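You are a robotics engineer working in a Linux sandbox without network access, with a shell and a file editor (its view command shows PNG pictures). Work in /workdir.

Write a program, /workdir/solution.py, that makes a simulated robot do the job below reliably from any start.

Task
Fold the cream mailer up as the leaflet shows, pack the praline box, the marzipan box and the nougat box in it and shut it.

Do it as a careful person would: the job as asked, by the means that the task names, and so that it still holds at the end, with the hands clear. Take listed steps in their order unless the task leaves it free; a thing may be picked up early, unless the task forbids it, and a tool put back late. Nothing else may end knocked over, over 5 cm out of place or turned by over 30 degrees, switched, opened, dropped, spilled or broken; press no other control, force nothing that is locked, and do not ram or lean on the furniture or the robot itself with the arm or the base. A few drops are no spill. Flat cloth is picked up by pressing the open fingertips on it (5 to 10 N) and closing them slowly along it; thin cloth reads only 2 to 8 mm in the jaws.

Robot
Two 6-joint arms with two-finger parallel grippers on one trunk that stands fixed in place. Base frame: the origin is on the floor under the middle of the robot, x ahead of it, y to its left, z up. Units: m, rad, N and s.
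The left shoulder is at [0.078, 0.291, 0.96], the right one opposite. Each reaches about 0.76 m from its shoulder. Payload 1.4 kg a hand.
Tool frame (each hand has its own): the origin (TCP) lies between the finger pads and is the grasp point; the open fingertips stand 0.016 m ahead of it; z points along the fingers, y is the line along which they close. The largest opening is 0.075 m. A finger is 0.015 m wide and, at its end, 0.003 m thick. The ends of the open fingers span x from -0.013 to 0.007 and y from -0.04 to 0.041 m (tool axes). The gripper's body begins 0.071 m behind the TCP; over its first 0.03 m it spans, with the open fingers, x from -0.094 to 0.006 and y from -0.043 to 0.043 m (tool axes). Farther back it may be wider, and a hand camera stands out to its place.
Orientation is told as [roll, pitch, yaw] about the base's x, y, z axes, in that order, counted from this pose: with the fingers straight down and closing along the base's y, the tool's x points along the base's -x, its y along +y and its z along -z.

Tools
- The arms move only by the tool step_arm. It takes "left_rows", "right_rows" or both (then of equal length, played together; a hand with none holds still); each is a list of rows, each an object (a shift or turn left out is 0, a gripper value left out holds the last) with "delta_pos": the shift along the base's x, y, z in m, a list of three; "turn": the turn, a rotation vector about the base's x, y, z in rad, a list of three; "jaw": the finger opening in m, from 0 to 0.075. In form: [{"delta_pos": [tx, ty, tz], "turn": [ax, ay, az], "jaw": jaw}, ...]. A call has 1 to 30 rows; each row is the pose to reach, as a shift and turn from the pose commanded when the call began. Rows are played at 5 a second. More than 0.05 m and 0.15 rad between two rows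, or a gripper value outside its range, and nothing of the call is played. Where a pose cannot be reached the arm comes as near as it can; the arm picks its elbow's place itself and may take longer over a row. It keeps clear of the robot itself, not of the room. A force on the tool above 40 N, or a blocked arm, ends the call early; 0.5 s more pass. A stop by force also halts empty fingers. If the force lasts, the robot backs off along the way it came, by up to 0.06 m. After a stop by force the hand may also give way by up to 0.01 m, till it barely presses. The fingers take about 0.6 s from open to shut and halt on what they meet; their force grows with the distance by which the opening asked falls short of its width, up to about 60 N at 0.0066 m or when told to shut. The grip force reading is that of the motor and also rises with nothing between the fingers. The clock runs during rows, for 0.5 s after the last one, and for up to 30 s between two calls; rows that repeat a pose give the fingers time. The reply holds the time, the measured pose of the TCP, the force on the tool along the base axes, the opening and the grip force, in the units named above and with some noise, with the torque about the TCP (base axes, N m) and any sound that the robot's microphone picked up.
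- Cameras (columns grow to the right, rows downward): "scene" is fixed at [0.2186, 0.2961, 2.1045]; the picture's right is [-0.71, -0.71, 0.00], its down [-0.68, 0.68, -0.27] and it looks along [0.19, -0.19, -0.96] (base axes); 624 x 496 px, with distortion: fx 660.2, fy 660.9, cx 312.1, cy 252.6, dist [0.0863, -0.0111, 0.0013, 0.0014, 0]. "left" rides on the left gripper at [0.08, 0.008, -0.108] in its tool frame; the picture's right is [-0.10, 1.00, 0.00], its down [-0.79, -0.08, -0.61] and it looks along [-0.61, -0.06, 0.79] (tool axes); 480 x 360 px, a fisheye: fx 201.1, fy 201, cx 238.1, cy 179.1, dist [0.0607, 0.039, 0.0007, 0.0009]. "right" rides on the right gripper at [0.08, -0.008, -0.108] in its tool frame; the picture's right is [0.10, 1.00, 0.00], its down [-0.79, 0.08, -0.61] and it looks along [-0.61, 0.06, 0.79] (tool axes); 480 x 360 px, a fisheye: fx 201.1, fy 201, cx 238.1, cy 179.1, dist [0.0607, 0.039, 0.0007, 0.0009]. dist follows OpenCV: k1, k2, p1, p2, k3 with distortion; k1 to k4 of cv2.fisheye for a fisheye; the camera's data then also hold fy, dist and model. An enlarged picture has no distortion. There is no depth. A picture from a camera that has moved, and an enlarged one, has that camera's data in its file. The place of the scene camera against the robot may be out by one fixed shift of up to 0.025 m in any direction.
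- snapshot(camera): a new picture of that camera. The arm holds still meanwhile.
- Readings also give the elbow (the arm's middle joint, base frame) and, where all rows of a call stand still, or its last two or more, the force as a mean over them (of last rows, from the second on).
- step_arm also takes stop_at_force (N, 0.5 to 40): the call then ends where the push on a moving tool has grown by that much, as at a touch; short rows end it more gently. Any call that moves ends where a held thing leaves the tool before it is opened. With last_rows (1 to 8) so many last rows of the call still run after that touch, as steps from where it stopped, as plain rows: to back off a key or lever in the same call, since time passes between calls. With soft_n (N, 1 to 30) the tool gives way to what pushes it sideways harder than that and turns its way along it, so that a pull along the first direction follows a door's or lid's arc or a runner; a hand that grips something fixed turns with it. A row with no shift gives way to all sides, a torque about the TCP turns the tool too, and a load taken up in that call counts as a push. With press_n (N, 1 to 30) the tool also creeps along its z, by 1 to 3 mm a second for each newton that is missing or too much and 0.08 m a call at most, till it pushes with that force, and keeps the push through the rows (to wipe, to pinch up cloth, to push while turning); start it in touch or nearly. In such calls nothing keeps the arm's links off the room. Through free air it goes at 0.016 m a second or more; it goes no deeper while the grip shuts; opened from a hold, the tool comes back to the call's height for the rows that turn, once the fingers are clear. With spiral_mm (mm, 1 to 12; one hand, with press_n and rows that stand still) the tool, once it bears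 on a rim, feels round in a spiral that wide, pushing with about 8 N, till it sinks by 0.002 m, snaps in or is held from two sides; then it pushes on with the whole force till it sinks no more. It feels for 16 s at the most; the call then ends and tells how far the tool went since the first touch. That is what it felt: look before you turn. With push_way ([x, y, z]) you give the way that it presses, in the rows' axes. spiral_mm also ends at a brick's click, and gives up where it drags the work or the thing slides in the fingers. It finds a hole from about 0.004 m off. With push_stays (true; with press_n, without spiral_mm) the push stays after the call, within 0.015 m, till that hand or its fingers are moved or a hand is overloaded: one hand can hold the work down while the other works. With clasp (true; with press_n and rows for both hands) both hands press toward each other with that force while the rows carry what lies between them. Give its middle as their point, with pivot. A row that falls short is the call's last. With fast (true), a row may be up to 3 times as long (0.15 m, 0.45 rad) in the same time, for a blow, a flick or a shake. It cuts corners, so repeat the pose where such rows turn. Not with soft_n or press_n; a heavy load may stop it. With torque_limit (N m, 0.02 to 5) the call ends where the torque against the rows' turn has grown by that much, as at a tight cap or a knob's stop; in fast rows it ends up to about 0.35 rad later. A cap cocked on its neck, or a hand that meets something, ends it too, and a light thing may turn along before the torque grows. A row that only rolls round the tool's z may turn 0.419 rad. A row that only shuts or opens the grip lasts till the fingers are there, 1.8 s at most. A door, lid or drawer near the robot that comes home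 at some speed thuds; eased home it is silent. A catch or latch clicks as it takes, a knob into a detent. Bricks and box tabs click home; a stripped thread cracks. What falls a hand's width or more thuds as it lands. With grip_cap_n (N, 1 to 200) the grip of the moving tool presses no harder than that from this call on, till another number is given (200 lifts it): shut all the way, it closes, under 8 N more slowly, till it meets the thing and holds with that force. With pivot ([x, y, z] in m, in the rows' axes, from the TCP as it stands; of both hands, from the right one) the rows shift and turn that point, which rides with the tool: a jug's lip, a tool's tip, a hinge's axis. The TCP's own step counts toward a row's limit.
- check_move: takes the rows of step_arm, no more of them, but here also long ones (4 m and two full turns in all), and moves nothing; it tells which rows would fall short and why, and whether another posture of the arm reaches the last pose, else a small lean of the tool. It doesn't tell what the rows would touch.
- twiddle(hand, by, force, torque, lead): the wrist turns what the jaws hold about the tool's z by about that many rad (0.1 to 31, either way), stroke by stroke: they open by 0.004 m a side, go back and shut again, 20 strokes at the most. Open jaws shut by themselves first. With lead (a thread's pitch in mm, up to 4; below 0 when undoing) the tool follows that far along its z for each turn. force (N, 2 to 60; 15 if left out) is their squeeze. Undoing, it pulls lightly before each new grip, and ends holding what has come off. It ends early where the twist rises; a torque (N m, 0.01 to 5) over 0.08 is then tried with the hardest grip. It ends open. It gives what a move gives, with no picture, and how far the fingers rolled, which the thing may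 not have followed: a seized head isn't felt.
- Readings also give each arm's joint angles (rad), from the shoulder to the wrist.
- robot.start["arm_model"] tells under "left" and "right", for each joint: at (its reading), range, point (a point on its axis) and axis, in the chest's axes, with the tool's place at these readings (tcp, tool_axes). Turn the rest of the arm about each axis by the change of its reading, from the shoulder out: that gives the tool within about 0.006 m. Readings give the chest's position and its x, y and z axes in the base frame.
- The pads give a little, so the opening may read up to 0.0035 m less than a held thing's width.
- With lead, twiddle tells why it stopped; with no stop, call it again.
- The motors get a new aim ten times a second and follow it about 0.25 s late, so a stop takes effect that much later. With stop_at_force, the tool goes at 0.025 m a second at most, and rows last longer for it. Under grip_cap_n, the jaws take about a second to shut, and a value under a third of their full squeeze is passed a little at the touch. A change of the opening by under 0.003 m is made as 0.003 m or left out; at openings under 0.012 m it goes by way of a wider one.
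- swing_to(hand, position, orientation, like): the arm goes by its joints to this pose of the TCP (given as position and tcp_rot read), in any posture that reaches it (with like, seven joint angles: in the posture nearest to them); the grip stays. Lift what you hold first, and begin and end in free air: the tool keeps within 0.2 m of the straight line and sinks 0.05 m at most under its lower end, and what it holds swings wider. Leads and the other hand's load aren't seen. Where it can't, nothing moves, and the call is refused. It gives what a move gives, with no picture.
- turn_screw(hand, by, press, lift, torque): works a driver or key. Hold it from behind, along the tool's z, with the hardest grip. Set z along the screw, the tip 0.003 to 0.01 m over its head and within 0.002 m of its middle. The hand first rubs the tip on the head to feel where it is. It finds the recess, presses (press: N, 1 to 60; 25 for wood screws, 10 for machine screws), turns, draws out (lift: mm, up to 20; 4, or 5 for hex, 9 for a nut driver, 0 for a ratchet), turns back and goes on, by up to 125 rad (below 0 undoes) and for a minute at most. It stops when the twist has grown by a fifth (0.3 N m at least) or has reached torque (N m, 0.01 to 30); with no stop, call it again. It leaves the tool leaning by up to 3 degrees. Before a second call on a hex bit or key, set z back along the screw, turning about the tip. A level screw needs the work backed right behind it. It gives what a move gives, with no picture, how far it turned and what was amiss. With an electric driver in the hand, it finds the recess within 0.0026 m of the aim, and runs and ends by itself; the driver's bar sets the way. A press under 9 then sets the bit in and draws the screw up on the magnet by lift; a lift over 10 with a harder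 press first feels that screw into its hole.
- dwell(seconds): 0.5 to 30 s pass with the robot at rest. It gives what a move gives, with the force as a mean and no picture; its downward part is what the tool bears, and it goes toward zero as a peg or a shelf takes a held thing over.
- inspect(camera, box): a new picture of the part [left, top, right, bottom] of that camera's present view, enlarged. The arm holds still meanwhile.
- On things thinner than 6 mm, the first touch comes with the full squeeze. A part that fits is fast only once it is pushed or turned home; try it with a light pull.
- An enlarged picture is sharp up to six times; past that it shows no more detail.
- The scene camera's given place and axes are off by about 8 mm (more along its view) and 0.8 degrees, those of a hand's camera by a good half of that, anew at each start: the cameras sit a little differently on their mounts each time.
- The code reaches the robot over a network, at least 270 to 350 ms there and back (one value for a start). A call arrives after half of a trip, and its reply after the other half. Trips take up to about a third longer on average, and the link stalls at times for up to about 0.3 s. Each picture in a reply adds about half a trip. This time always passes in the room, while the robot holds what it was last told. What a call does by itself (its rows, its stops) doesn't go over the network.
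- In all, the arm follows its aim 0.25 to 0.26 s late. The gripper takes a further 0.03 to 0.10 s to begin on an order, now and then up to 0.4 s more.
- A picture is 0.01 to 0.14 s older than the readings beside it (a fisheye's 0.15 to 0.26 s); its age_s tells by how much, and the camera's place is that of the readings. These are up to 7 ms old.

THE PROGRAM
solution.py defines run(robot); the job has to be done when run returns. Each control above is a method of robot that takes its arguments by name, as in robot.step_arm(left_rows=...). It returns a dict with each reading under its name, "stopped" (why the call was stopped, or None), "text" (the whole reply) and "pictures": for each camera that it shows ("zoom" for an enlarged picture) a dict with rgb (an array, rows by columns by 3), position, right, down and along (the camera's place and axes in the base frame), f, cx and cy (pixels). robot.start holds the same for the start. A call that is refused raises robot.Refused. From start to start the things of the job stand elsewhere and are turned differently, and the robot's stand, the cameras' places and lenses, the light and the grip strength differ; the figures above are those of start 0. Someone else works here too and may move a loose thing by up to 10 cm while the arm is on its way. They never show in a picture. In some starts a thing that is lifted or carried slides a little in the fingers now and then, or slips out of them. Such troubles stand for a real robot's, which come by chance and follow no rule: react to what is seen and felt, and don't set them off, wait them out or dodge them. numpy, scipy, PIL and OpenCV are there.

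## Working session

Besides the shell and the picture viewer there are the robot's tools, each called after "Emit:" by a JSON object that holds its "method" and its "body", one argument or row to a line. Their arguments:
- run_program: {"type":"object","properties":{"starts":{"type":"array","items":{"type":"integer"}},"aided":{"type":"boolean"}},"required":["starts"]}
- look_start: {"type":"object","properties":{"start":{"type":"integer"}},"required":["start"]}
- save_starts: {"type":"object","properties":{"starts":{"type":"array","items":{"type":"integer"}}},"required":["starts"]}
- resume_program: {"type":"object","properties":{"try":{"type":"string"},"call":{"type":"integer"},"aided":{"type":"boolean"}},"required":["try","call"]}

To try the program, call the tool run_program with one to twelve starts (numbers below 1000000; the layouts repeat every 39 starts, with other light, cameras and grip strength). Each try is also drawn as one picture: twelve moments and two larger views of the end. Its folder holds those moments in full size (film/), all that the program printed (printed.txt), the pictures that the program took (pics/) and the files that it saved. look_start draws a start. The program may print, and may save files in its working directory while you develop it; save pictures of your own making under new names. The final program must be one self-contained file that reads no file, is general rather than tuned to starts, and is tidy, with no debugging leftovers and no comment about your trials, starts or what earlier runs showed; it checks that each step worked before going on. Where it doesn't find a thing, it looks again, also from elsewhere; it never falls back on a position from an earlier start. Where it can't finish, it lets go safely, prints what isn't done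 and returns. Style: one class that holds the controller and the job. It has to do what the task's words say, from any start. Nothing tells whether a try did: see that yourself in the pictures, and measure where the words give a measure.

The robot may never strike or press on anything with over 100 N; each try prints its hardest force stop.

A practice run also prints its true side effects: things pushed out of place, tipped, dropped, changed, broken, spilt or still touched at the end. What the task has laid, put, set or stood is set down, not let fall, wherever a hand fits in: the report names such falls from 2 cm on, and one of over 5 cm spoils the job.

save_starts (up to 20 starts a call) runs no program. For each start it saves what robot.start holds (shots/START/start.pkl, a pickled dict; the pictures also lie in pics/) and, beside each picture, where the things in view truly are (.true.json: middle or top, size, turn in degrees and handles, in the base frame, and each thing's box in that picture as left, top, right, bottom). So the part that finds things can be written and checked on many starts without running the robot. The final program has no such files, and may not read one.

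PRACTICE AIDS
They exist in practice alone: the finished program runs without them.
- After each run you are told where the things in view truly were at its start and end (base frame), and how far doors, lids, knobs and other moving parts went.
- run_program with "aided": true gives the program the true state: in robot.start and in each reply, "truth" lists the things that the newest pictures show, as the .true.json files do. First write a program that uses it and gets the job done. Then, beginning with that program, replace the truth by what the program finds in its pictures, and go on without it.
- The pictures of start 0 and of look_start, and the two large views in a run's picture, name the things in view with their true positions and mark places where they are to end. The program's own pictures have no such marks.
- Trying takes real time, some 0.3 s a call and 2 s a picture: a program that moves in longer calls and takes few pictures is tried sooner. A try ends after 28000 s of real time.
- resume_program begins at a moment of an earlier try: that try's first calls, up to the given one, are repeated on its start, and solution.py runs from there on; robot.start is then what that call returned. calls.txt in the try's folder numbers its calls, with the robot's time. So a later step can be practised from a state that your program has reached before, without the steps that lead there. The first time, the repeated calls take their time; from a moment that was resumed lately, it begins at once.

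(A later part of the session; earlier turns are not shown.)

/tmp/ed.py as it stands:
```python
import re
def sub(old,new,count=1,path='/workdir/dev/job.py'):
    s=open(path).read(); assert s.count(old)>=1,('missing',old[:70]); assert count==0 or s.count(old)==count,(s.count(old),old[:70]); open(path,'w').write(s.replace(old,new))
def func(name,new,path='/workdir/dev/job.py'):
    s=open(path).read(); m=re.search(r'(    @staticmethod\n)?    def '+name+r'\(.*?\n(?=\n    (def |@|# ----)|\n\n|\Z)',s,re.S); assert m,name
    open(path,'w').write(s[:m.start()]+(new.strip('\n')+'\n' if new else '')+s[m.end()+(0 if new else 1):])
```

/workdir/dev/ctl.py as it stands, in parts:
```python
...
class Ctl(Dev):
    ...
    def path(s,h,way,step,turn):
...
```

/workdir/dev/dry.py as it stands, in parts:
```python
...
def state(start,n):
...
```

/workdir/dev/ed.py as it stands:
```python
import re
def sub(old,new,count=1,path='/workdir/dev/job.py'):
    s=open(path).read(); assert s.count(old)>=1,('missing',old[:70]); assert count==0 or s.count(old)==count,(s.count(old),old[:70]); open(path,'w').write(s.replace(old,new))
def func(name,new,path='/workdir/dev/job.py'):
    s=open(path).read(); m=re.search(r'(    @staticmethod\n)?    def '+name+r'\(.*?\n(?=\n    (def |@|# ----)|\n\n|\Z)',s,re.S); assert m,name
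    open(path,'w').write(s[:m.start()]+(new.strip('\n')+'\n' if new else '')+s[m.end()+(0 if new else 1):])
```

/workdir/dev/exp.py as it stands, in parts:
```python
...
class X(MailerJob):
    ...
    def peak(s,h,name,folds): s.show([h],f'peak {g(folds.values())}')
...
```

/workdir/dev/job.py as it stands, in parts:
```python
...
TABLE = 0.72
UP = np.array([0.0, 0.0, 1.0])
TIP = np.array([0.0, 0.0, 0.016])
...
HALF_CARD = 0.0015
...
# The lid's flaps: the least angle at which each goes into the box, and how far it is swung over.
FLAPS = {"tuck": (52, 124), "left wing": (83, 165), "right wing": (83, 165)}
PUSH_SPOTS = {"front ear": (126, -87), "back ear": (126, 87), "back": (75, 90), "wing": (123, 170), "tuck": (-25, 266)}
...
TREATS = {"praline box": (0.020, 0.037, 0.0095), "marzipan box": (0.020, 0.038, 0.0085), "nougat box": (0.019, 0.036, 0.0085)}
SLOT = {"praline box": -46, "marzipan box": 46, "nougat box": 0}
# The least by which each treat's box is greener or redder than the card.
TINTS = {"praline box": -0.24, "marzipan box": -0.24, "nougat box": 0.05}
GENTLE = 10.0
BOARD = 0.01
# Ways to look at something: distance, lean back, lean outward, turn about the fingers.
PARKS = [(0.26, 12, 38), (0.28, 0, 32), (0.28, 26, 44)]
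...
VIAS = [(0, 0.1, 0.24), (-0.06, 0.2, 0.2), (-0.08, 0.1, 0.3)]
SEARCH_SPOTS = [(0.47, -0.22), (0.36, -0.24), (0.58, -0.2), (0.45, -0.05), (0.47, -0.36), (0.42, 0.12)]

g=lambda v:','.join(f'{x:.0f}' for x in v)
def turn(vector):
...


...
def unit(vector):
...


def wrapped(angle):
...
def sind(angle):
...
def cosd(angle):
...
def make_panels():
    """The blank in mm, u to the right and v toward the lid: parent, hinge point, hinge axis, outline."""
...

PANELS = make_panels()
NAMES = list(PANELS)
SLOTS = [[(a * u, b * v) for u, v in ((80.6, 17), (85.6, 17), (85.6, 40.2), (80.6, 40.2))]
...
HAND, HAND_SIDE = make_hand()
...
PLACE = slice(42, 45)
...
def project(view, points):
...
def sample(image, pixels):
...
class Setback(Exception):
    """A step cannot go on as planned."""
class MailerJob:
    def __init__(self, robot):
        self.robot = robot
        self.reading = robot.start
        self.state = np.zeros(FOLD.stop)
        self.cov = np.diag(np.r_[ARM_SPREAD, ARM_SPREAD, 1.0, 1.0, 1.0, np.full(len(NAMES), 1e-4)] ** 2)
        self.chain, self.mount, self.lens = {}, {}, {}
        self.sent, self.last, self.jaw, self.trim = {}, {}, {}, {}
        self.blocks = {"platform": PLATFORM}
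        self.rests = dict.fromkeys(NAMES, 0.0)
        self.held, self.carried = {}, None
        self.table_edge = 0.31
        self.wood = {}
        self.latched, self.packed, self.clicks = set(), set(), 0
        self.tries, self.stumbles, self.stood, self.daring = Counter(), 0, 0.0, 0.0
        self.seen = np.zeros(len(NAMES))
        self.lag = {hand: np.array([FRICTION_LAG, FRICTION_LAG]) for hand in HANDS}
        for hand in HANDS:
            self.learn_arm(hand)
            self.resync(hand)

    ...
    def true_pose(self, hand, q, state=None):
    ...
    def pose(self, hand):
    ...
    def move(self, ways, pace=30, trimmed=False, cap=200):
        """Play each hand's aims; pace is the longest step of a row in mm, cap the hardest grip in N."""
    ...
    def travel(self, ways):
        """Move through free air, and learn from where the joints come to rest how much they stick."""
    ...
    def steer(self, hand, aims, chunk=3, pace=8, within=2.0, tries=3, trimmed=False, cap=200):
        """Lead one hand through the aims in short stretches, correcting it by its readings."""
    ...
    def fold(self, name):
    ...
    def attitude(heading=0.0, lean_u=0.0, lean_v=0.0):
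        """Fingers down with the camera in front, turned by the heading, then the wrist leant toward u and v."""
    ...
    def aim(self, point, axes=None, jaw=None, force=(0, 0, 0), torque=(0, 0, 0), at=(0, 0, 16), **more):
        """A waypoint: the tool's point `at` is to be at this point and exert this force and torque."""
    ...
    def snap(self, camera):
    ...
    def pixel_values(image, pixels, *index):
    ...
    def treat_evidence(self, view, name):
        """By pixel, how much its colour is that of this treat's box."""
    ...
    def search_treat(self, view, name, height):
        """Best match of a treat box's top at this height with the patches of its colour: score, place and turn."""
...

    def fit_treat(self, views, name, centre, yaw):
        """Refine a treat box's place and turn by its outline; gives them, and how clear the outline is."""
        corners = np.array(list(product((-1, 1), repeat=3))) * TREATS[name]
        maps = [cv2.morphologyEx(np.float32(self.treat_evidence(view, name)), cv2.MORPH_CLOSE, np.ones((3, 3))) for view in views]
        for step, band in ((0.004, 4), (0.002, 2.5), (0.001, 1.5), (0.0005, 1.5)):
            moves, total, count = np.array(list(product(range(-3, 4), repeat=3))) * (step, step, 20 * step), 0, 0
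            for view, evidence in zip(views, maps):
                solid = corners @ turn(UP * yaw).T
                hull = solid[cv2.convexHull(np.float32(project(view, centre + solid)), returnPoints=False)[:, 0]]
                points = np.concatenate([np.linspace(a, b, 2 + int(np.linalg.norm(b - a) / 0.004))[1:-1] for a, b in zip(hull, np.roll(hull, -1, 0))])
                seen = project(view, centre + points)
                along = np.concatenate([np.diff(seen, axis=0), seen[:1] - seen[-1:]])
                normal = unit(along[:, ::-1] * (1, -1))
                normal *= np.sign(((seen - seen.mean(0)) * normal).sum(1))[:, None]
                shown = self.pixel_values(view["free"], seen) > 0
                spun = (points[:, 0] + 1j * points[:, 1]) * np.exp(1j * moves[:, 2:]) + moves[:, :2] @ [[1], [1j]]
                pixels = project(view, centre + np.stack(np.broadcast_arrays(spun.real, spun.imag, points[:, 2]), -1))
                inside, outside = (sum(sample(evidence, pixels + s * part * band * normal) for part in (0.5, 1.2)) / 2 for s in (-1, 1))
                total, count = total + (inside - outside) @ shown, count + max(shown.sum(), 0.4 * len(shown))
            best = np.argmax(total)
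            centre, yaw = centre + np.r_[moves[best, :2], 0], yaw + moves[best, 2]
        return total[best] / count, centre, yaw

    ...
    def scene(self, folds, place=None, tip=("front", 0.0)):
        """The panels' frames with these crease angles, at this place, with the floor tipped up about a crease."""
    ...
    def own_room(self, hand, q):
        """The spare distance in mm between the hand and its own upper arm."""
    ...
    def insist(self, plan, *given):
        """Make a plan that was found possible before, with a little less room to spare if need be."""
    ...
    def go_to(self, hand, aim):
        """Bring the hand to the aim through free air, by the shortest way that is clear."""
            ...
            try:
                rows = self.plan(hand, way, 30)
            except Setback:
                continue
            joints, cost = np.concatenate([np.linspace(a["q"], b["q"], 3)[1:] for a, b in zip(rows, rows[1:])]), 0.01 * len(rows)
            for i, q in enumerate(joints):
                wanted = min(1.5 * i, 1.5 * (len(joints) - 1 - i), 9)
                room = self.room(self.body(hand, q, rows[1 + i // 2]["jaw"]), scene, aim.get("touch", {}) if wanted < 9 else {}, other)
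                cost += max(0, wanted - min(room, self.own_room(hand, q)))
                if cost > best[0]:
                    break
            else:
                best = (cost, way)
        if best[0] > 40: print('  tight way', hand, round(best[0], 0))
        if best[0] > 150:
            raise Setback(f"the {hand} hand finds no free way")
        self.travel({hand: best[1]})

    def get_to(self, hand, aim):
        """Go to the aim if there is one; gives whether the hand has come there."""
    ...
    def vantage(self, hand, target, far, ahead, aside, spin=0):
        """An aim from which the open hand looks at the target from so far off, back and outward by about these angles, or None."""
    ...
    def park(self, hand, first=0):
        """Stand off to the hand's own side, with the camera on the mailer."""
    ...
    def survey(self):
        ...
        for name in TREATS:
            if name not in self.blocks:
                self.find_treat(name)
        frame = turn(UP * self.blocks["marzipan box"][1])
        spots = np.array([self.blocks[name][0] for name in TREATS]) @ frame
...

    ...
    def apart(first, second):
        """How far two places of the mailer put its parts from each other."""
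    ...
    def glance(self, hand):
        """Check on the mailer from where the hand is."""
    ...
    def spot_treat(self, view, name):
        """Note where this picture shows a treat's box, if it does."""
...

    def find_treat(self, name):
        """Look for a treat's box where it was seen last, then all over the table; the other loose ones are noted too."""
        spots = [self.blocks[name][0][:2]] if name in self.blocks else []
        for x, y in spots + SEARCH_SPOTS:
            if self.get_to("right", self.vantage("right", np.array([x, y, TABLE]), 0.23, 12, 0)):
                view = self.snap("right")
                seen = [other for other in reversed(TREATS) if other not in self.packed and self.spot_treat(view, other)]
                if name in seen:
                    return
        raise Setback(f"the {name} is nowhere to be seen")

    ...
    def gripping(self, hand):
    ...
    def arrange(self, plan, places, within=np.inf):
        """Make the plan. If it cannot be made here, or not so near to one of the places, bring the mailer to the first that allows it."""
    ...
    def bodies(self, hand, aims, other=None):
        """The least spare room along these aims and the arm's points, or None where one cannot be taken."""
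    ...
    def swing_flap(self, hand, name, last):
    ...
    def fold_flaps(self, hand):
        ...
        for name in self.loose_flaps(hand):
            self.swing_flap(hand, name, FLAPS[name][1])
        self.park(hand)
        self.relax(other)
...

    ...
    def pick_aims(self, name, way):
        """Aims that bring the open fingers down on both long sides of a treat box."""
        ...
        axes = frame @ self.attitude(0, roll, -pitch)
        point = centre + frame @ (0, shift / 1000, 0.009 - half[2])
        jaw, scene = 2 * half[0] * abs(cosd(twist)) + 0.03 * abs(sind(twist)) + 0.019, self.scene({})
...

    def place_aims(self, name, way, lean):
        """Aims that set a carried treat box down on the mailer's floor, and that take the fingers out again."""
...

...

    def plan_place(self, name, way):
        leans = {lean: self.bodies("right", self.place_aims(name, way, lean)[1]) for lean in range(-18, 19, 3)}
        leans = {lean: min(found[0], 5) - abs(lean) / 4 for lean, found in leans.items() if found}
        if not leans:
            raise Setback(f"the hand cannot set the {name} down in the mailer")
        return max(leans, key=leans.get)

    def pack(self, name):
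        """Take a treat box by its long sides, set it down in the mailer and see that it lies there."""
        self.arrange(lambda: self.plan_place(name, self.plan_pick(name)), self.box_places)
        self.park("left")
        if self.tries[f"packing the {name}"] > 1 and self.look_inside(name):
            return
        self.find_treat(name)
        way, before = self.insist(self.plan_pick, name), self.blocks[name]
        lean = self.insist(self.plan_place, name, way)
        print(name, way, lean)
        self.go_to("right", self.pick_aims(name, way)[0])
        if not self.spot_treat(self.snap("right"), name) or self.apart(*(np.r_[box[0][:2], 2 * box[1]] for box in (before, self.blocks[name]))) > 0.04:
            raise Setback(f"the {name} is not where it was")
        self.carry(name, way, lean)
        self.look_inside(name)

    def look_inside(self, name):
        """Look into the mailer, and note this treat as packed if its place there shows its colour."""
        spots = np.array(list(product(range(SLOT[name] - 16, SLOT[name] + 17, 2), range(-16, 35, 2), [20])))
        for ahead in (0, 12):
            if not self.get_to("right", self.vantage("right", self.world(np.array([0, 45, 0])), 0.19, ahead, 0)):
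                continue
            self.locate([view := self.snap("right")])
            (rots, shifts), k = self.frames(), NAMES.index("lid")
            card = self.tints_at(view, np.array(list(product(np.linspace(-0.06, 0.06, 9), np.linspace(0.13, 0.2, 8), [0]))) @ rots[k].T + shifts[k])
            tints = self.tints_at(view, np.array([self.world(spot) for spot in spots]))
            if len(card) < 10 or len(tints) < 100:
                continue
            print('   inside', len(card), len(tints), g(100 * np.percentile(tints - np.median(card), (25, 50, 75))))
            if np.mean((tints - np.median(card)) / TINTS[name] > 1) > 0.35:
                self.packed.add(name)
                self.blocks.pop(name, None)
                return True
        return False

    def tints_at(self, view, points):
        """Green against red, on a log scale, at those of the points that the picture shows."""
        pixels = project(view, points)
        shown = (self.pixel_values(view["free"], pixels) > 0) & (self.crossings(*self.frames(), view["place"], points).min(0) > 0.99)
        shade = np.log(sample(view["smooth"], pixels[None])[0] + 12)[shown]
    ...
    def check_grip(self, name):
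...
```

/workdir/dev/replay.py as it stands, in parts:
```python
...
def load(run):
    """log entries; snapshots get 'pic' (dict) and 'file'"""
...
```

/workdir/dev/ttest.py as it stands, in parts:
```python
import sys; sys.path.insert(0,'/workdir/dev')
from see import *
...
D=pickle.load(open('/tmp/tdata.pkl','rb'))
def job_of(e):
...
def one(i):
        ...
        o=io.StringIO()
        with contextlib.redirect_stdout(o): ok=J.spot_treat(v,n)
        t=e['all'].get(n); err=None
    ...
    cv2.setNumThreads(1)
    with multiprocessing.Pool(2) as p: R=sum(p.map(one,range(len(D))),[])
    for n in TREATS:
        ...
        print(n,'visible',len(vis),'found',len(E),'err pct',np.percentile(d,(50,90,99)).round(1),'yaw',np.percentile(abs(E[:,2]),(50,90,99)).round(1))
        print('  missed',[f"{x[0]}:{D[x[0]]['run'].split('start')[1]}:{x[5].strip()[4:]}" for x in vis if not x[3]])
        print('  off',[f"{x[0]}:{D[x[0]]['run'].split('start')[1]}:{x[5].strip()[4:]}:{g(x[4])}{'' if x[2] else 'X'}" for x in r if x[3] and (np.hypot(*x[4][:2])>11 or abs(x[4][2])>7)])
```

View /tmp/m.png

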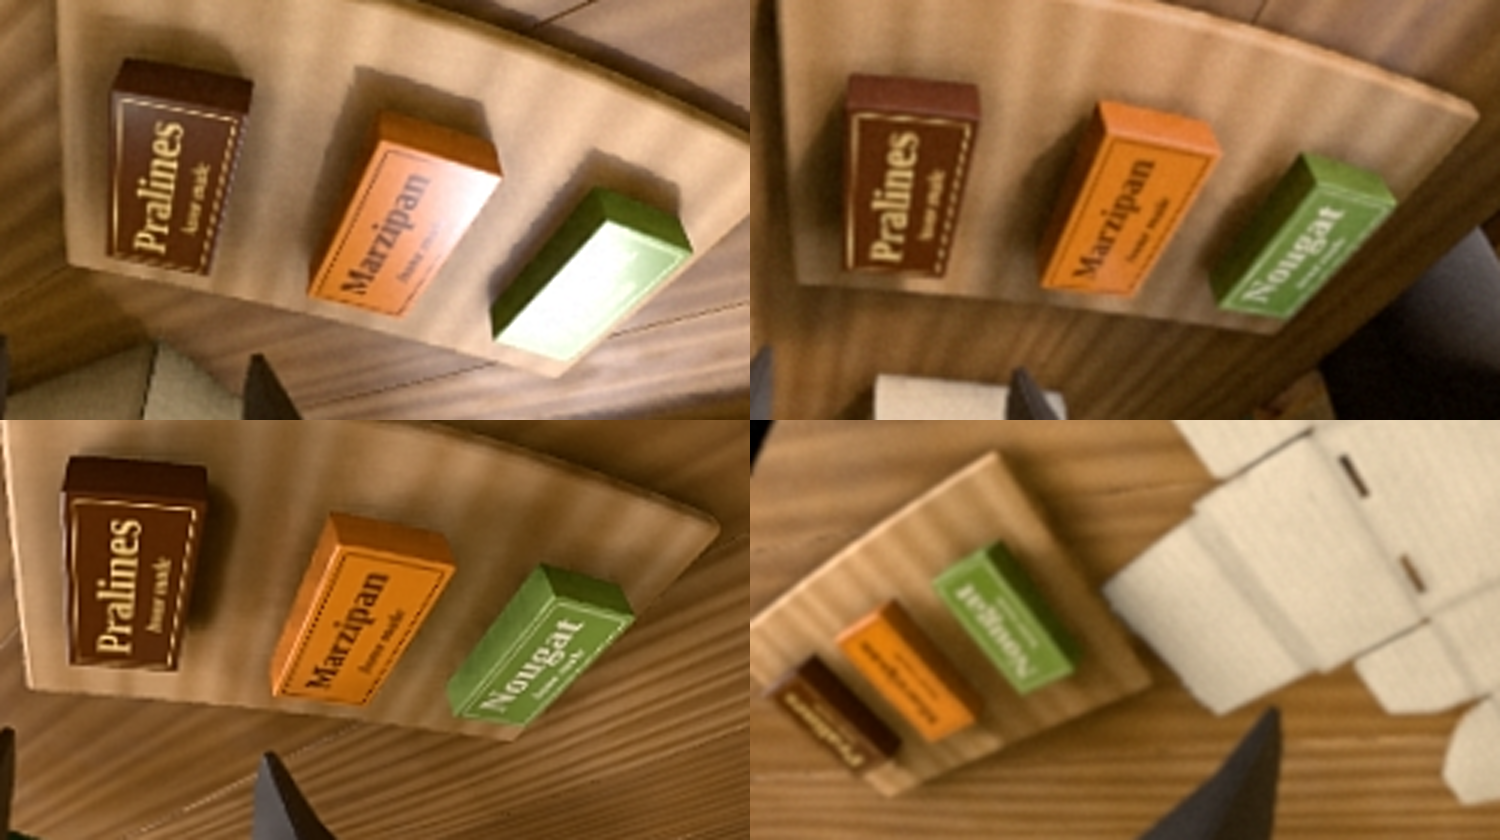

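```bash
cd /workdir; export OMP_NUM_THREADS=1; python3 - <<'EOF'
import sys; sys.path.insert(0,'/workdir/dev')
from ed import *
sub('''PANELS = make_panels()
''','''def make_cuboid():
    """Points along the edges of a cube of half size one: place, direction along the edge, and the two faces that meet there."""
    eye = np.eye(3)
    found = [(a * eye[k - 1] + b * eye[k - 2] + part * eye[k], eye[k], a * eye[k - 1], b * eye[k - 2])
             for k, count in enumerate((8, 14, 3)) for a, b in product((1, -1), repeat=2) for part in np.linspace(-1, 1, count + 2)[1:-1]]
    return np.moveaxis(found, 1, 0)


PANELS = make_panels()
CUBOID = make_cuboid()
''')
func("fit_treat",'''
    @staticmethod
    def outline_maps(view):
        """By direction and by pixel, how much speaks for a step in shade or colour. Thin print does not count."""
        shade = np.log(cv2.GaussianBlur(np.float32(cv2.medianBlur(view["rgb"], 5)), (0, 0), 0.6) + 12)
        tints = cv2.transform(shade, np.array([[0.33, 0.33, 0.33], [-3, 3, 0], [0, -1.2, 1.2]]))
        across, down = (cv2.Sobel(tints, cv2.CV_32F, dx, 1 - dx) / 4 for dx in (1, 0))
        steps = np.array([np.linalg.norm(across * np.float32(cosd(angle)) + down * np.float32(sind(angle)), axis=2) for angle in range(0, 180, 18)])
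        steps = np.maximum(steps - 0.8 * np.roll(steps, 5, 0) - 0.02, 0)
        return steps / (steps + 0.15) * view["free"]

    def fit_treat(self, view, name, centre, yaw):
        """Refine a treat box's place and turn by its edges and its colour. Gives how clear they are, the place and the turn."""
        if "outlines" not in view:
            view["outlines"] = self.outline_maps(view)
        half, colour = np.array(TREATS[name]), self.treat_evidence(view, name)
        top = np.array(list(product(np.linspace(-0.8, 0.8, 4), np.linspace(-0.85, 0.85, 7), [1]))) * half
        for spread, step, count, turns in ((2, 0.004, 6, np.arange(-90, 90, 7.5)), (1, 0.0015, 3, np.arange(-6, 7, 2)), (0, 0.0005, 3, np.arange(-2, 2.1, 0.5))):
            maps = np.array([cv2.GaussianBlur(cv2.dilate(edges, np.ones((spread + 1 | 1,) * 2)), (0, 0), 0.4 + 0.4 * spread) for edges in view["outlines"]])
            places, found = centre + step * np.array(list(product(range(-count, count + 1), range(-count, count + 1), [0]))), []
            for angle in yaw + np.radians(turns):
                points, along, *faces = (part @ turn(UP * angle).T for part in (CUBOID[0] * half, *CUBOID[1:]))
                weight = np.choose(sum(((view["place"] - centre - points) * face).sum(1) > 0 for face in faces), (0, 1, 0.2))
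                points, along, weight = points[weight > 0], along[weight > 0], weight[weight > 0]
                tangent, pixels = project(view, centre + points + 0.001 * along) - project(view, centre + points), project(view, places[:, None] + points)
                ways = np.round(np.arctan2(tangent[:, 0], -tangent[:, 1]) * 10 / np.pi).astype(int) % 10
                edges = np.array([sample(maps[way], pixels[:, ways == way]) @ weight[ways == way] for way in set(ways)]).sum(0)
                edges /= np.maximum(self.pixel_values(view["free"], pixels) @ weight, 0.75 * weight.sum())
                tint = self.pixel_values(colour, project(view, places[:, None] + top @ turn(UP * angle).T)).mean(1)
                best = np.argmax(edges + 0.15 * tint)
                found.append((edges[best] + 0.15 * tint[best], edges[best], tint[best], places[best], angle))
            _, edges, tint, centre, yaw = max(found, key=lambda fit: fit[0])
        return edges, tint, centre, yaw
''')
EOF
cat > /tmp/t2.py <<'EOF'
import sys; sys.path.insert(0,'/workdir/dev')
from ttest import *
def two(i):
    e=D[i]; J,v=job_of(e); out=[]
    for n in TREATS:
        if n in J.packed or n not in e['all']: continue
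        t=e['all'][n]; s,c,y=J.search_treat(v,n,TABLE+0.025); c=np.r_[c[:2],TABLE+BOARD+TREATS[n][2]]
        ed,ti,c,y=J.fit_treat(v,n,c,y)
        out.append((i,n,n in e['T'],s,ed,ti,np.r_[(c-t['centre'])[:2]*1000,np.degrees(wrapped(2*(y-np.radians(t['yaw'])))/2)]))
    return out
if __name__=='__main__':
    cv2.setNumThreads(1)
    idx=[i for i,e in enumerate(D) if e['run'].startswith('068') or i<48]
    with multiprocessing.Pool(2) as p: R=sum(p.map(two,idx),[])
    pickle.dump(R,open('/tmp/t2.pkl','wb'))
EOF
cat > /tmp/t3.py <<'EOF'
import sys; sys.path.insert(0,'/workdir/dev')
from ttest import *
R=pickle.load(open('/tmp/t2.pkl','rb'))
for n in TREATS:
    r=[x for x in R if x[1]==n]; good=[x for x in r if np.hypot(*x[6][:2])<52 and abs(x[6][2])<8]; bad=[x for x in r if not any(x is y for y in good)]
    rel=[np.hypot(*(x[6]-y[6])[:2]) for x in good for y in R if y[0]==x[0] and y[1]=='marzipan box' and y[3]>0.5 and x[2] and y[2]]
    print(n,len(good),'edges',np.percentile([x[4] for x in good if x[2]],(0,5,25,50,100)).round(2)*100,'rel',np.percentile(rel,(50,90,100)).round(1))
    print('  weak good',[f"{x[0]}:{x[3]*100:.0f}/{x[4]*100:.0f}/{x[5]*100:.0f}" for x in good if x[2] and (x[4]<0.4 or x[3]<0.45)])
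    print('  bad',[f"{x[0]}{'v' if x[2] else ''}:{x[3]*100:.0f}/{x[4]*100:.0f}/{x[5]*100:.0f}:{g(x[6])}" for x in bad if x[2] or x[4]>0.3])
EOF
time python3 /tmp/t2.py; python3 /tmp/t3.py
```

```text
praline box 144 edges [27. 51. 60. 64. 75.] rel [ 1.4  5.3 37.5]
  weak good ['3:10/27/65', '19:11/29/64', '116:11/27/60', '120:35/56/8', '131:29/65/22', '136:26/65/15', '141:29/63/22', '146:31/63/24', '158:38/52/14', '159:39/37/44', '182:43/62/42', '208:32/58/69', '238:39/52/54']
  bad ['0:13/62/6:51,58,-2', '5:37/41/63:-195,-409,12', '9:12/66/0:-37,140,-0', '12:34/34/74:-30,21,89', '16:13/62/6:51,58,-2', '20:4/35/3:-86,120,23', '21:35/41/62:-195,-408,13', '23:26/35/0:132,-7,-87', '29:17/74/32:49,-408,67', '31:18/72/26:48,-410,67', '36v:56/44/85:-121,-364,84', '39:44/71/0:8,55,7', '44:43/53/18:3,9,-85', '46:25/48/15:5,10,-75', '47:31/69/10:-78,-382,18', '117:4/34/4:-85,120,23', '118:37/42/62:-195,-410,11', '119:32/33/66:-272,-406,12', '150:12/31/43:-14,104,-4', '157:24/35/26:-32,71,-21', '223:46/72/0:8,55,6', '224:19/42/2:16,74,-4']
marzipan box 183 edges [58. 62. 67. 69. 78.] rel [0. 0. 0.]
  weak good []
  bad ['131v:21/66/33:51,53,-2', '136v:19/66/22:52,51,-2', '141v:23/64/37:52,52,-2', '146v:21/64/35:52,52,-2']
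nougat box 171 edges [59. 68. 71. 73. 80.] rel [1.5 3.7 9.6]
  weak good ['131:35/72/0', '136:31/70/0', '141:34/71/0', '146:35/72/0', '195:26/76/90', '197:26/75/91', '201:27/76/91', '205:32/76/90', '243:31/59/1']
  bad ['184:6/51/10:71,211,-0', '188:24/35/91:-11,18,86', '198:8/51/75:264,-376,75', '202:8/50/74:265,-380,75', '206:7/47/79:265,-381,74', '208:58/62/85:-11,-2,-13', '237:9/43/40:15,-0,88', '238:8/34/0:181,471,-18']
real	1m21.812s
user	2m39.725s
sys	0m1.590s
```

```bash
cd /workdir; export OMP_NUM_THREADS=1; cat > /tmp/t4.py <<'EOF'
import sys; sys.path.insert(0,'/workdir/dev')
from ttest import *
R=pickle.load(open('/tmp/t2.pkl','rb'))
F={n:[] for n in TREATS}; H=[]
for i,n,vis,s,ed,ti,err in R:
    if not(vis and ed>0.45 and np.hypot(*err[:2])<52 and abs(err[2])<8): continue
    J,v=job_of(D[i]); t=D[i]['T'][n]; c=np.array(t['centre'])+np.r_[err[:2]/1000,0]; y=np.radians(t['yaw']+err[2]); half=np.array(TREATS[n])
    hull=cv2.convexHull(np.int32(project(v,c+np.array(list(product((1,-1),repeat=3)))*half@turn(UP*y).T)))
    m=cv2.fillConvexPoly(np.zeros_like(v['free']),hull,1); inside=cv2.erode(m,np.ones((3,3)))*v['free']>0; ring=(cv2.dilate(m,np.ones((17,17)))-cv2.dilate(m,np.ones((5,5))))*v['free']>0
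    sh=np.log(v['smooth']+12); gr=sh[...,1]-sh[...,0]
    F[n].append((np.percentile(gr[inside],70)-np.median(gr[ring]),np.percentile(sh[inside][:,0],40)-np.median(sh[ring][:,0]),np.percentile(sh[inside][:,0],40)-np.percentile(sh[ring][:,0],75)))
    if v['place'][2]<0.92 and np.linalg.norm(v['place']-c)<0.21:
        ray=(c-v['place'])/(c-v['place'])[2]; sc=[J.fit_treat(v,n,c+ray*h/1000,y)[0] for h in range(-12,13,3)]
        print(i,D[i]['run'][9:],n[:3],g(np.array(sc)*100),-12+3*np.argmax(sc)) if i%2 else 0
for n in F: print(n,(np.percentile(F[n],(0,2,50,98,100),axis=0).T*100).round().tolist())
EOF
python3 /tmp/t4.py
```

```text
47 5 mar 66,67,69,75,75,67,56,50,43 0
103 0 pra 69,72,72,69,62,49,47,49,52 -9
107 0 pra 70,73,73,69,61,51,43,47,50 -9
155 19 pra 55,57,60,59,55,46,43,42,43 -6
211 33 pra 62,64,65,63,58,48,49,52,55 -6
243 7 pra 60,63,64,60,56,47,44,47,49 -6
245 7 mar 69,73,74,73,69,63,57,52,54 -6
247 7 nou 66,71,73,75,75,71,66,58,55 -3
praline box [[-19.0, -18.0, -13.0, -4.0, -2.0], [-58.0, -56.0, -42.0, -29.0, -28.0], [-74.0, -70.0, -54.0, -42.0, -40.0]]
marzipan box [[-27.0, -26.0, -23.0, -19.0, -18.0], [-10.0, 4.0, 18.0, 42.0, 48.0], [-24.0, -6.0, 7.0, 21.0, 27.0]]
nougat box [[19.0, 20.0, 39.0, 45.0, 46.0], [-39.0, -29.0, -13.0, 14.0, 18.0], [-55.0, -41.0, -27.0, -11.0, -11.0]]
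```

```bash
cd /workdir; export OMP_NUM_THREADS=1; cat > /tmp/e2.py <<'EOF'
import sys; sys.path.insert(0,'/workdir/dev')
from ed import *
sub("""        \"\"\"Refine a treat box's place and turn by its edges and its colour. Gives how clear they are, the place and the turn.\"\"\"
        if "outlines" not in view:
            view["outlines"] = self.outline_maps(view)
        half, colour = np.array(TREATS[name]), self.treat_evidence(view, name)
""","""        \"\"\"Refine a treat box's place and turn by its edges and its colour. Gives how clear the edges are, the place and the turn.\"\"\"
        half, colour = np.array(TREATS[name]), self.treat_evidence(view, name)
""")
sub("""                best = np.argmax(edges + 0.15 * tint)
                found.append((edges[best] + 0.15 * tint[best], edges[best], tint[best], places[best], angle))
            _, edges, tint, centre, yaw = max(found, key=lambda fit: fit[0])
        return edges, tint, centre, yaw
""","""                best = np.argmax(edges + 0.15 * tint)
                found.append((edges[best] + 0.15 * tint[best], edges[best], places[best], angle))
            _, edges, centre, yaw = max(found, key=lambda fit: fit[0])
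        return edges, centre, yaw

    @staticmethod
    def which_treat(view, centre, yaw):
        \"\"\"The treat whose box lies here, by its colour against what is round it, or None.\"\"\"
        hull = cv2.convexHull(np.int32(project(view, centre + CUBOID[0] * TREATS["nougat box"] @ turn(UP * yaw).T)))
        patch, shade = cv2.fillConvexPoly(np.zeros_like(view["free"]), hull, 1), np.log(view["smooth"] + 12)
        inside = shade[cv2.erode(patch, np.ones((3, 3))) * view["free"] > 0]
        around = shade[(cv2.dilate(patch, np.ones((17, 17))) - cv2.dilate(patch, np.ones((5, 5)))) * view["free"] > 0]
        if min(len(inside), len(around)) < 50:
            return None
        green = np.percentile(inside[:, 1] - inside[:, 0], 70) - np.median(around[:, 1] - around[:, 0])
        light = np.percentile(inside[:, 0], 40) - np.median(around[:, 0])
        if green > 0.1:
            return "nougat box"
        return "praline box" if light < -0.1 and green < 0.03 else "marzipan box" if green < -0.1 else None
""")
func("spot_treat",'''
    def spot_treats(self, view):
        """Note where this picture shows the boxes of the loose treats, and give their names."""
        loose, found, view["outlines"] = [name for name in TREATS if name not in self.packed], {}, self.outline_maps(view)
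        guesses = [(name, *self.blocks[name][:2]) for name in loose if name in self.blocks]
        for name in loose:
            score, centre, yaw = self.search_treat(view, name, TABLE + 0.025)
            guesses += [(name, np.r_[centre[:2], TABLE + BOARD + TREATS[name][2]], yaw)] * (score > 0.18)
        for guess in guesses:
            if unit(guess[1] - view["place"]) @ view["axes"][:, 2] < 0.5 or guess[0] in found and np.linalg.norm(found[guess[0]][1] - guess[1]) < 0.02:
                continue
            clear, centre, yaw = self.fit_treat(view, *guess)
            name = self.which_treat(view, centre, yaw)
            print(f'{guess[0][:3]}>{str(name)[:3]} {clear:.2f}', end=' ')
            if name in loose and clear > found.get(name, (0.48,))[0]:
                found[name] = (clear, centre, yaw)
        for name, (_, centre, yaw) in found.items():
            before = self.blocks[name][1] if name in self.blocks else yaw
            self.blocks[name] = (centre, before + wrapped(2 * (yaw - before)) / 2, np.array(TREATS[name]))
        return found
''')
func("find_treat",'''
    def find_treat(self, name):
        """Look for a treat's box where it was seen last, then all over the table; the other loose ones are noted too."""
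        near = [(*self.blocks[other][0][:2], ahead) for other in (name, *TREATS) if other in self.blocks for ahead in (12, -4)][:2]
        for x, y, ahead in near + [(*spot, 12) for spot in SEARCH_SPOTS]:
            if self.get_to("right", self.vantage("right", np.array([x, y, TABLE]), 0.23, ahead, 0)) and name in self.spot_treats(self.snap("right")):
                return True
        return False
''')
sub("""            if name not in self.blocks:
                self.find_treat(name)
""","""            if name not in self.blocks and not self.find_treat(name):
                raise Setback(f"the {name} is nowhere to be seen")
""")
sub("SEARCH_SPOTS = [(0.47, -0.22), (0.36, -0.24), (0.58, -0.2), (0.45, -0.05), (0.47, -0.36), (0.42, 0.12)]","SEARCH_SPOTS = [(0.47, -0.22), (0.36, -0.24), (0.58, -0.2), (0.45, -0.05), (0.3, -0.14), (0.47, -0.36), (0.42, 0.12)]")
sub("""SLOT = {"praline box": -46, "marzipan box": 46, "nougat box": 0}""","""# Where each box is to lie across the mailer's floor, and how far to the right of that it is lowered.
SLOT = {"praline box": (-42, 0), "marzipan box": (2, 6), "nougat box": (44, 6)}""")
sub("range(SLOT[name] - 16, SLOT[name] + 17, 2)","range(SLOT[name][0] - 16, SLOT[name][0] + 17, 2)")
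sub("self.latched, self.packed, self.clicks = set(), set(), 0","self.latched, self.laid, self.packed, self.clicks = set(), set(), set(), 0")
sub("point = centre + frame @ (0, shift / 1000, 0.009 - half[2])","point = centre + frame @ (0, shift / 1000, GRIP_HEIGHT - half[2])")
sub("GENTLE = 10.0\n","GENTLE = 10.0\nGRIP_HEIGHT = 0.008\n")
func("place_aims",'''
    def place_aims(self, name, way, lean, pitch):
        """Aims that set a carried treat box down on the mailer's floor beside the last one, and that take the fingers out again."""
        width, axes, scene, (slot, aside) = 2000 * TREATS[name][0], self.attitude(0, lean, -pitch), self.scene({}), SLOT[name]
        spot = np.array([slot + aside, 4.0 + way[3], 2.5 + 1000 * GRIP_HEIGHT + width / 2 * abs(sind(lean)) + 25 * abs(sind(pitch - way[1]))])
        steps = [(height * sind(lean) / 2, -0.08 * height, height) for height in (95, 55, 22, 0)]
        way_in = [self.aim(spot + step, axes, width, scene=scene, touch={"floor": 14}) for step in steps + [(-aside, 0, 0)]]
        way_out = [self.aim(spot + step - (aside * 2 / 3, 0, 0), axes, width + 5, scene=scene, touch={"floor": 14}) for step in steps[::-1]]
        return way_in, way_out
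''')
func("plan_place",'''
    def plan_place(self, name, way):
        """How the hand leans sideways and forward to set a box down that it has taken in this way."""
        best = (-np.inf, None)
        for lean, pitch in product(range(-18, 19, 3), (20, 24, 27, 31, 34)):
            cost = abs(lean) / 4 + abs(pitch - way[1]) / 2
            if 5 - cost > best[0] and abs(pitch - way[1]) < 15:
                way_in, way_out = self.place_aims(name, way, lean, pitch)
                if clear := self.bodies("right", way_in[2:4] + way_out):
                    best = max(best, (min(clear[0], 5) - cost, (lean, pitch)), key=lambda way: way[0])
        if best[1] is None:
            raise Setback(f"the hand cannot set the {name} down in the mailer")
        return best[1]
''')
func("pack",'''
    def pack(self, name):
        """Take a treat box by its long sides, set it down in the mailer and see that it lies there."""
        self.park("left")
        if self.tries[f"packing the {name}"] > 1 and self.look_inside(name):
            return
        if not self.find_treat(name):
            if name not in self.laid:
                raise Setback(f"the {name} is nowhere to be seen")
            return self.note_packed(name)
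        way, before = self.insist(self.plan_pick, name), self.blocks[name]
        leans = self.arrange(lambda: self.plan_place(name, way), self.box_places)
        print(name, way, leans)
        self.go_to("right", self.pick_aims(name, way)[0])
        view = self.snap("right")
        if name not in self.spot_treats(view) or self.apart(*(np.r_[box[0][:2], box[1]] for box in (before, self.blocks[name]))) > 0.035:
            raise Setback(f"the {name} is not where it was")
        self.feel_under(name, way, view["place"])
        self.carry(name, way, leans)
        self.look_inside(name)

    def note_packed(self, name):
        self.packed.add(name)
        self.blocks.pop(name, None)

    def feel_under(self, name, way, eye):
        """Lower the open fingers beside a box to what it lies on, and correct its place along the line of sight by that height."""
        (_, near, on), (centre, yaw, half) = self.pick_aims(name, way), self.blocks[name]
        lowest = ((HAND + on["jaw"] * HAND_SIDE) @ on["axes"][2]).min()
        self.steer("right", [near], within=1.5)
        for depth in (0, GRIP_HEIGHT + BOARD + 0.006):
            down = dict(on, point=on["point"] - depth * UP)
            self.move({"right": [down, dict(down, rows=2)]}, 6, True)
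            lower = self.pose("right")[0][2] + lowest + 0.001 - (centre[2] - half[2])
            if lower > GRIP_HEIGHT + 0.005:
                raise Setback(f"the fingers have come down on the {name}")
        self.peak("right", "", {"lower": 1000 * lower})
        self.blocks[name] = (centre + (centre - eye) * lower / (centre - eye)[2], yaw, half)
''')
sub("""                self.packed.add(name)
                self.blocks.pop(name, None)
                return True""","""                self.note_packed(name)
                return True""")
func("carry",'''
    def carry(self, name, way, leans):
        """Grip the box between the fingers and bring it into the mailer; if that fails, put it back."""
        over, near, on = self.pick_aims(name, way)
        self.steer("right", [on], trimmed=True, within=1.5, tries=2)
        self.carried, (centre, yaw, half) = name, self.blocks.pop(name)
        self.cargo = TIP + (centre - on["point"] + CUBOID[0, ::2] * (half + 0.008) @ turn(UP * (yaw + np.radians(way[0]))).T) @ on["axes"]
        try:
            self.move({"right": [dict(on, jaw=0.0, rows=9)]}, trimmed=True)
            self.peak("right", "", {})
            self.check_grip(name)
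            self.move({"right": [dict(near, jaw=0.0), dict(over, jaw=0.0)]}, 10)
            self.check_grip(name)
            self.go_to("right", dict(self.place_aims(name, way, *leans)[0][0], jaw=0.0))
            self.check_grip(name)
            self.glance("right")
            way_in, way_out = self.place_aims(name, way, *leans)
            self.steer("right", [dict(aim, jaw=0.0) for aim in way_in[:3]], 1, within=1.5)
            self.move({"right": [dict(aim, jaw=0.0, rows=3) for aim in way_in[3:]]}, 8, True)
            self.peak("right", "", {})
            self.check_grip(name)
            self.carried, centre, yaw = None, np.r_[way_in[4]["point"][:2], TABLE + 2 * HALF_CARD + half[2]], self.state[PLACE][2]
            self.laid.add(name)
            self.move({"right": [dict(way_out[0], rows=4)] + way_out[1:]}, 10, True)
        except Setback:
            if self.carried:
                self.move({"right": [dict(jaw=0.0, rows=7)]})
            if self.carried and self.gripping("right"):
                self.go_to("right", dict(over, jaw=0.0))
                self.steer("right", [dict(near, jaw=0.0), dict(on, jaw=0.0)], 1, tries=0)
                self.move({"right": [dict(on, rows=5), near, over]}, 10, True)
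            raise
        finally:
            self.carried, self.blocks[name] = None, (centre, yaw, half)
''')
sub("self.held, self.carried = {}, None","self.held, self.carried, self.cargo = {}, None, None")
sub("""                cost += max(0, wanted - min(room, self.own_room(hand, q)))
""","""                if self.carried and hand == "right":
                    place_now, axes_now = self.true_pose(hand, q)
                    room = min(room, self.room(place_now + self.cargo @ axes_now.T, scene, {}, other))
                cost += max(0, wanted - min(room, self.own_room(hand, q)))
""")
sub("self.travel({hand: best[1]})","self.travel({hand: [dict(aim, pace=20 if self.carried else 30) for aim in best[1]]})")
sub('''"right wing": (83, 165)}''','''"right wing": (83, 158)}''')
sub("""            self.swing_flap(hand, name, FLAPS[name][1])
""","""            self.swing_flap(hand, name, FLAPS[name][1] + 6 * (self.fold(name) > 45))
""")
EOF
python3 /tmp/e2.py; python3 - <<'EOF'
import sys; sys.path.insert(0,'/workdir/dev')
from ed import *
sub("""    for n in TREATS:
        J,v=job_of(e)
        if n in J.packed: continue
        o=io.StringIO()
        with contextlib.redirect_stdout(o): ok=J.spot_treat(v,n)
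""","""    J,v=job_of(e); o=io.StringIO()
    with contextlib.redirect_stdout(o): found=J.spot_treats(v)
    for n in TREATS:
        if n in J.packed: continue
        ok=n in found
""",path='/workdir/dev/ttest.py')
sub("R=sum(p.map(one,range(len(D))),[])","R=sum(p.map(one,[i for i,e in enumerate(D) if e['run'].startswith('068') or i<48]),[])",path='/workdir/dev/ttest.py')
sub("np.hypot(*x[4][:2])>11 or","np.hypot(*x[4][:2])>(22 if D[x[0]]['tag'] else 52) or",path='/workdir/dev/ttest.py')
sub("x[5].strip()[4:]","x[5].strip()",0,path='/workdir/dev/ttest.py')
EOF
time python3 dev/ttest.py | cut -c1-1500; grep -n "spot_treat\|find_treat" dev/dry*.py
```

```text
praline box visible 124 found 119 err pct [ 6.9 16.6 37. ] yaw [0.6 1.5 7.5]
  missed ['3:12:mar>mar 0.70 nou>nou 0.70', '19:12:mar>mar 0.69 nou>nou 0.71', '36:28:pra>Non 0.34 mar>mar 0.67 pra>pra 0.44 nou>nou 0.74', '116:12:mar>mar 0.69 nou>nou 0.70', '159:24:mar>mar 0.62 nou>nou 0.67 pra>pra 0.37']
  off ['44:5:pra>pra 0.52 mar>mar 0.73 nou>nou 0.80 pra>pra 0.53:3,9,-85X', '134:15:pra>pra 0.63 mar>mar 0.69 nou>nou 0.74:-17,-2,8', '139:15:pra>pra 0.66 mar>mar 0.71 nou>nou 0.73:-17,-3,8']
marzipan box visible 143 found 141 err pct [ 8.2 23.3 36. ] yaw [0.5 1.9 3.7]
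  missed ['32:23:pra>pra 0.76 mar>pra 0.75 nou>nou 0.70 mar>pra 0.75', '131:15:pra>pra 0.65 mar>Non 0.70 nou>nou 0.72 mar>pra 0.66']
  off []
nougat box visible 135 found 135 err pct [ 8.5 22.1 31. ] yaw [0.6 2.1 4.5]
  missed []
  off ['208:33:pra>pra 0.58 mar>mar 0.65 nou>nou 0.62:-11,-2,-13X']
dev/dry.py:94:    X.locate=locate; X.spot_treat=lambda s,v,n:n in s.blocks; X.gripping=lambda s,h:h in s.held or bool(s.carried); X.check_grip=lambda s,n:None; X.survey=lambda s:([s.anchor(h) for h in HANDS],s.look())
real	1m40.542s
user	3m14.402s
sys	0m2.249s
```

```bash
cd /workdir; export OMP_NUM_THREADS=1; python3 - <<'EOF'
import sys; sys.path.insert(0,'/workdir/dev')
from ed import *
sub('''    def which_treat(view, centre, yaw):
        """The treat whose box lies here, by its colour against what is round it, or None."""''','''    def which_treat(view, centre, yaw, expected):
        """The treat whose box lies here, by its colour against what is round it, or None. In doubt it is the expected one."""''')
sub('''        if green > 0.1:
            return "nougat box"
        return "praline box" if light < -0.1 and green < 0.03 else "marzipan box" if green < -0.1 else None
''','''        fits = {"nougat box": green > 0.1, "praline box": green < 0.05 and light < 0, "marzipan box": green < 0.05 and light > -0.25}
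        return next((name for name in (expected, *fits) if fits[name]), None)
''')
sub("name = self.which_treat(view, centre, yaw)","name = self.which_treat(view, centre, yaw, guess[0])")
EOF
sed -n '60,110p' dev/dry.py; cat dev/batch.sh; cat dev/dryall.py
```

```text
    X.__init__=new
    def snap(s,c): F.clock+=.6; return dict(hand=c)
    X.snap=snap; X.track=lambda s,*a,**k:1.0; X.seat_camera=X.track; X.zoom=X.use_truth=lambda s,*a,**k:None; X.search_blank=lambda s,v:(1.0,s.state[PLACE].copy())
    X.mark=lambda s,n:print(f'[{n}] {F.clock:.0f}s'); X.draw=draw; X.show=lambda s,*a:None
    move=X.move
    def checked(s,ways,pace=30,trimmed=False,cap=200):
        plans={h:s.plan(h,a,pace) for h,a in ways.items()}; n=max(map(len,plans.values())); worst={}; state=s.state.copy()
        def note(k,d,i):
            if d<worst.get(k,(1e9,))[0]: worst[k]=(d,i)
        for i in range(1,n):
            rows={h:plans[h][min(i,len(plans[h])-1)] if h in plans else s.last[h] for h in HANDS}
            for h in plans:
                for name,a in rows[h].get('folds',{}).items(): state[FOLD.start+NAMES.index(name)]=np.radians(a)
            rots,shifts=s.frames(state); B={h:body(s,h,rows[h]) for h in HANDS}
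            Cm={h:body(s,h,dict(rows[h],q=s.inverse(h,*s.command(h,rows[h]),rows[h]['q'])[0])) if np.abs(rows[h]['load']).max()>3 else B[h] for h in HANDS}
            note('cmd hands',cKDTree(Cm['left'][0]).query(Cm['right'][0])[0].min()*1000-10,i)
            note('hands',cKDTree(B['left'][0]).query(B['right'][0])[0].min()*1000-20,i)
            note('arms',min(cKDTree(B['left'][2]).query(B['right'][2])[0].min()-0.08,cKDTree(B['left'][2]).query(B['right'][0])[0].min()-.04,cKDTree(B['right'][2]).query(B['left'][0])[0].min()-.04)*1000-20,i)
            for h in HANDS:
                W,C,arm=B[h]; far=C[:,2]<-0.006; T=cKDTree(W[far])
                if h in plans:
                    note(h+' table',(W[far,2].min()-TABLE)*1000-8,i); lim=s.chain[h]['limits']; d=np.minimum(rows[h]['q']-lim[:,0],lim[:,1]-rows[h]['q']); d[2]-=.15; note(f'{h} joint{d.argmin()}',d.min()*100-6,i)
                    low=W[W[:,2]<0.93]
                    if len(low): note(h+' platform',(low[:,0].min()-0.14)*1000,i)
                for k,name in enumerate(NAMES):
                    if not any(name in a.get('touch',{}) for a in ways.get(h,[])) and (h in plans): note(f'{h}~{name}',T.query(PC[k]@rots[k].T+shifts[k],distance_upper_bound=.02)[0].min()*1000-5,i)
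        bad={k:v for k,v in worst.items() if v[0]<0}
        if bad:
            fr=[f for f in __import__('traceback').extract_stack() if f.name not in('go','st','steer','travel','checked','<module>','_run_code','run_path','_run_module_code')][-2:]
            print('  ',' '.join(f'{f.name}:{f.lineno}' for f in fr),f'({n-1} rows)',', '.join(f'{k} {d:.0f}@{i}' for k,(d,i) in bad.items()))
        return move(s,ways,pace,trimmed,cap)
    if check: X.move=checked
    def locate(s,views,thorough=False,least=0):
        s.rests.update({n:s.fold(n) for n,l in zip(NAMES,s.led()) if not l}); return 1.0
    X.locate=locate; X.spot_treat=lambda s,v,n:n in s.blocks; X.gripping=lambda s,h:h in s.held or bool(s.carried); X.check_grip=lambda s,n:None; X.survey=lambda s:([s.anchor(h) for h in HANDS],s.look())
    X.look_inside=lambda s,n:(s.packed.add(n),s.blocks.pop(n,None))
    roll=X.roll_side
    def rolled(s,*a): roll(s,*a); s.clicks=2
    X.roll_side=rolled
    return F
def verbose():
    sup=X.suppose
    def suppose(s,places,plan):
        def p():
            try: return plan()
            except Setback as e: print('     at',g(s.state[PLACE]*[1000,1000,57.3]),e); raise
        if len(places)==0: print('     no places')
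        return sup(s,places,p)
    X.suppose=suppose
def state(start,n):
    F=install(start,False); J=X(F); J.__dict__.update(pickle.load(open(f'/tmp/dry/s{start}_{n}.pkl','rb'))); print(g(J.state[PLACE]*[1000,1000,57.3]),{n:round(J.fold(n)) for n in NAMES if abs(J.fold(n))>1}); return J
#!/bin/bash
export OMP_NUM_THREADS=1 OPENBLAS_NUM_THREADS=1; mkdir -p /tmp/out
for s in "$@"; do nice python3 /workdir/dev/dryall.py $s > /tmp/out/$s.txt 2>&1; done
import sys; sys.path.insert(0,'/workdir/dev')
from dry import *
import cProfile, pstats
"""dryall.py START [step-number] [check] [prof]"""
start=int(sys.argv[1]); F=install(start,'check' in sys.argv); os.makedirs('/tmp/dry',exist_ok=True); os.chdir('/tmp/dry')
job.MOST_TRIES=1
if 'v' in sys.argv: verbose()
J=X(F); t0=time.process_time(); n=0
def note(s,d):
    global n; n+=1
    pickle.dump({k:v for k,v in s.__dict__.items() if k!='robot'},open(f'/tmp/dry/s{start}_{n}.pkl','wb'))
    print(f"== {n} {d} sim {F.clock:.0f} cpu {time.process_time()-t0:.0f} at {g(s.state[PLACE]*[1000,1000,57.3])}",flush=True)
X.note=note
if len(sys.argv)>2 and sys.argv[2].isdigit(): J.__dict__.update(pickle.load(open(f'/tmp/dry/s{start}_{sys.argv[2]}.pkl','rb'))); n=int(sys.argv[2])-1
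else: J.survey()
pr=cProfile.Profile()
if 'prof' in sys.argv: pr.enable()
print('LEFT:',J.work(),f'sim {F.clock:.0f} cpu {time.process_time()-t0:.0f}')
if 'prof' in sys.argv: pr.disable(); pstats.Stats(pr).strip_dirs().sort_stats('cumtime').print_stats(32)
```

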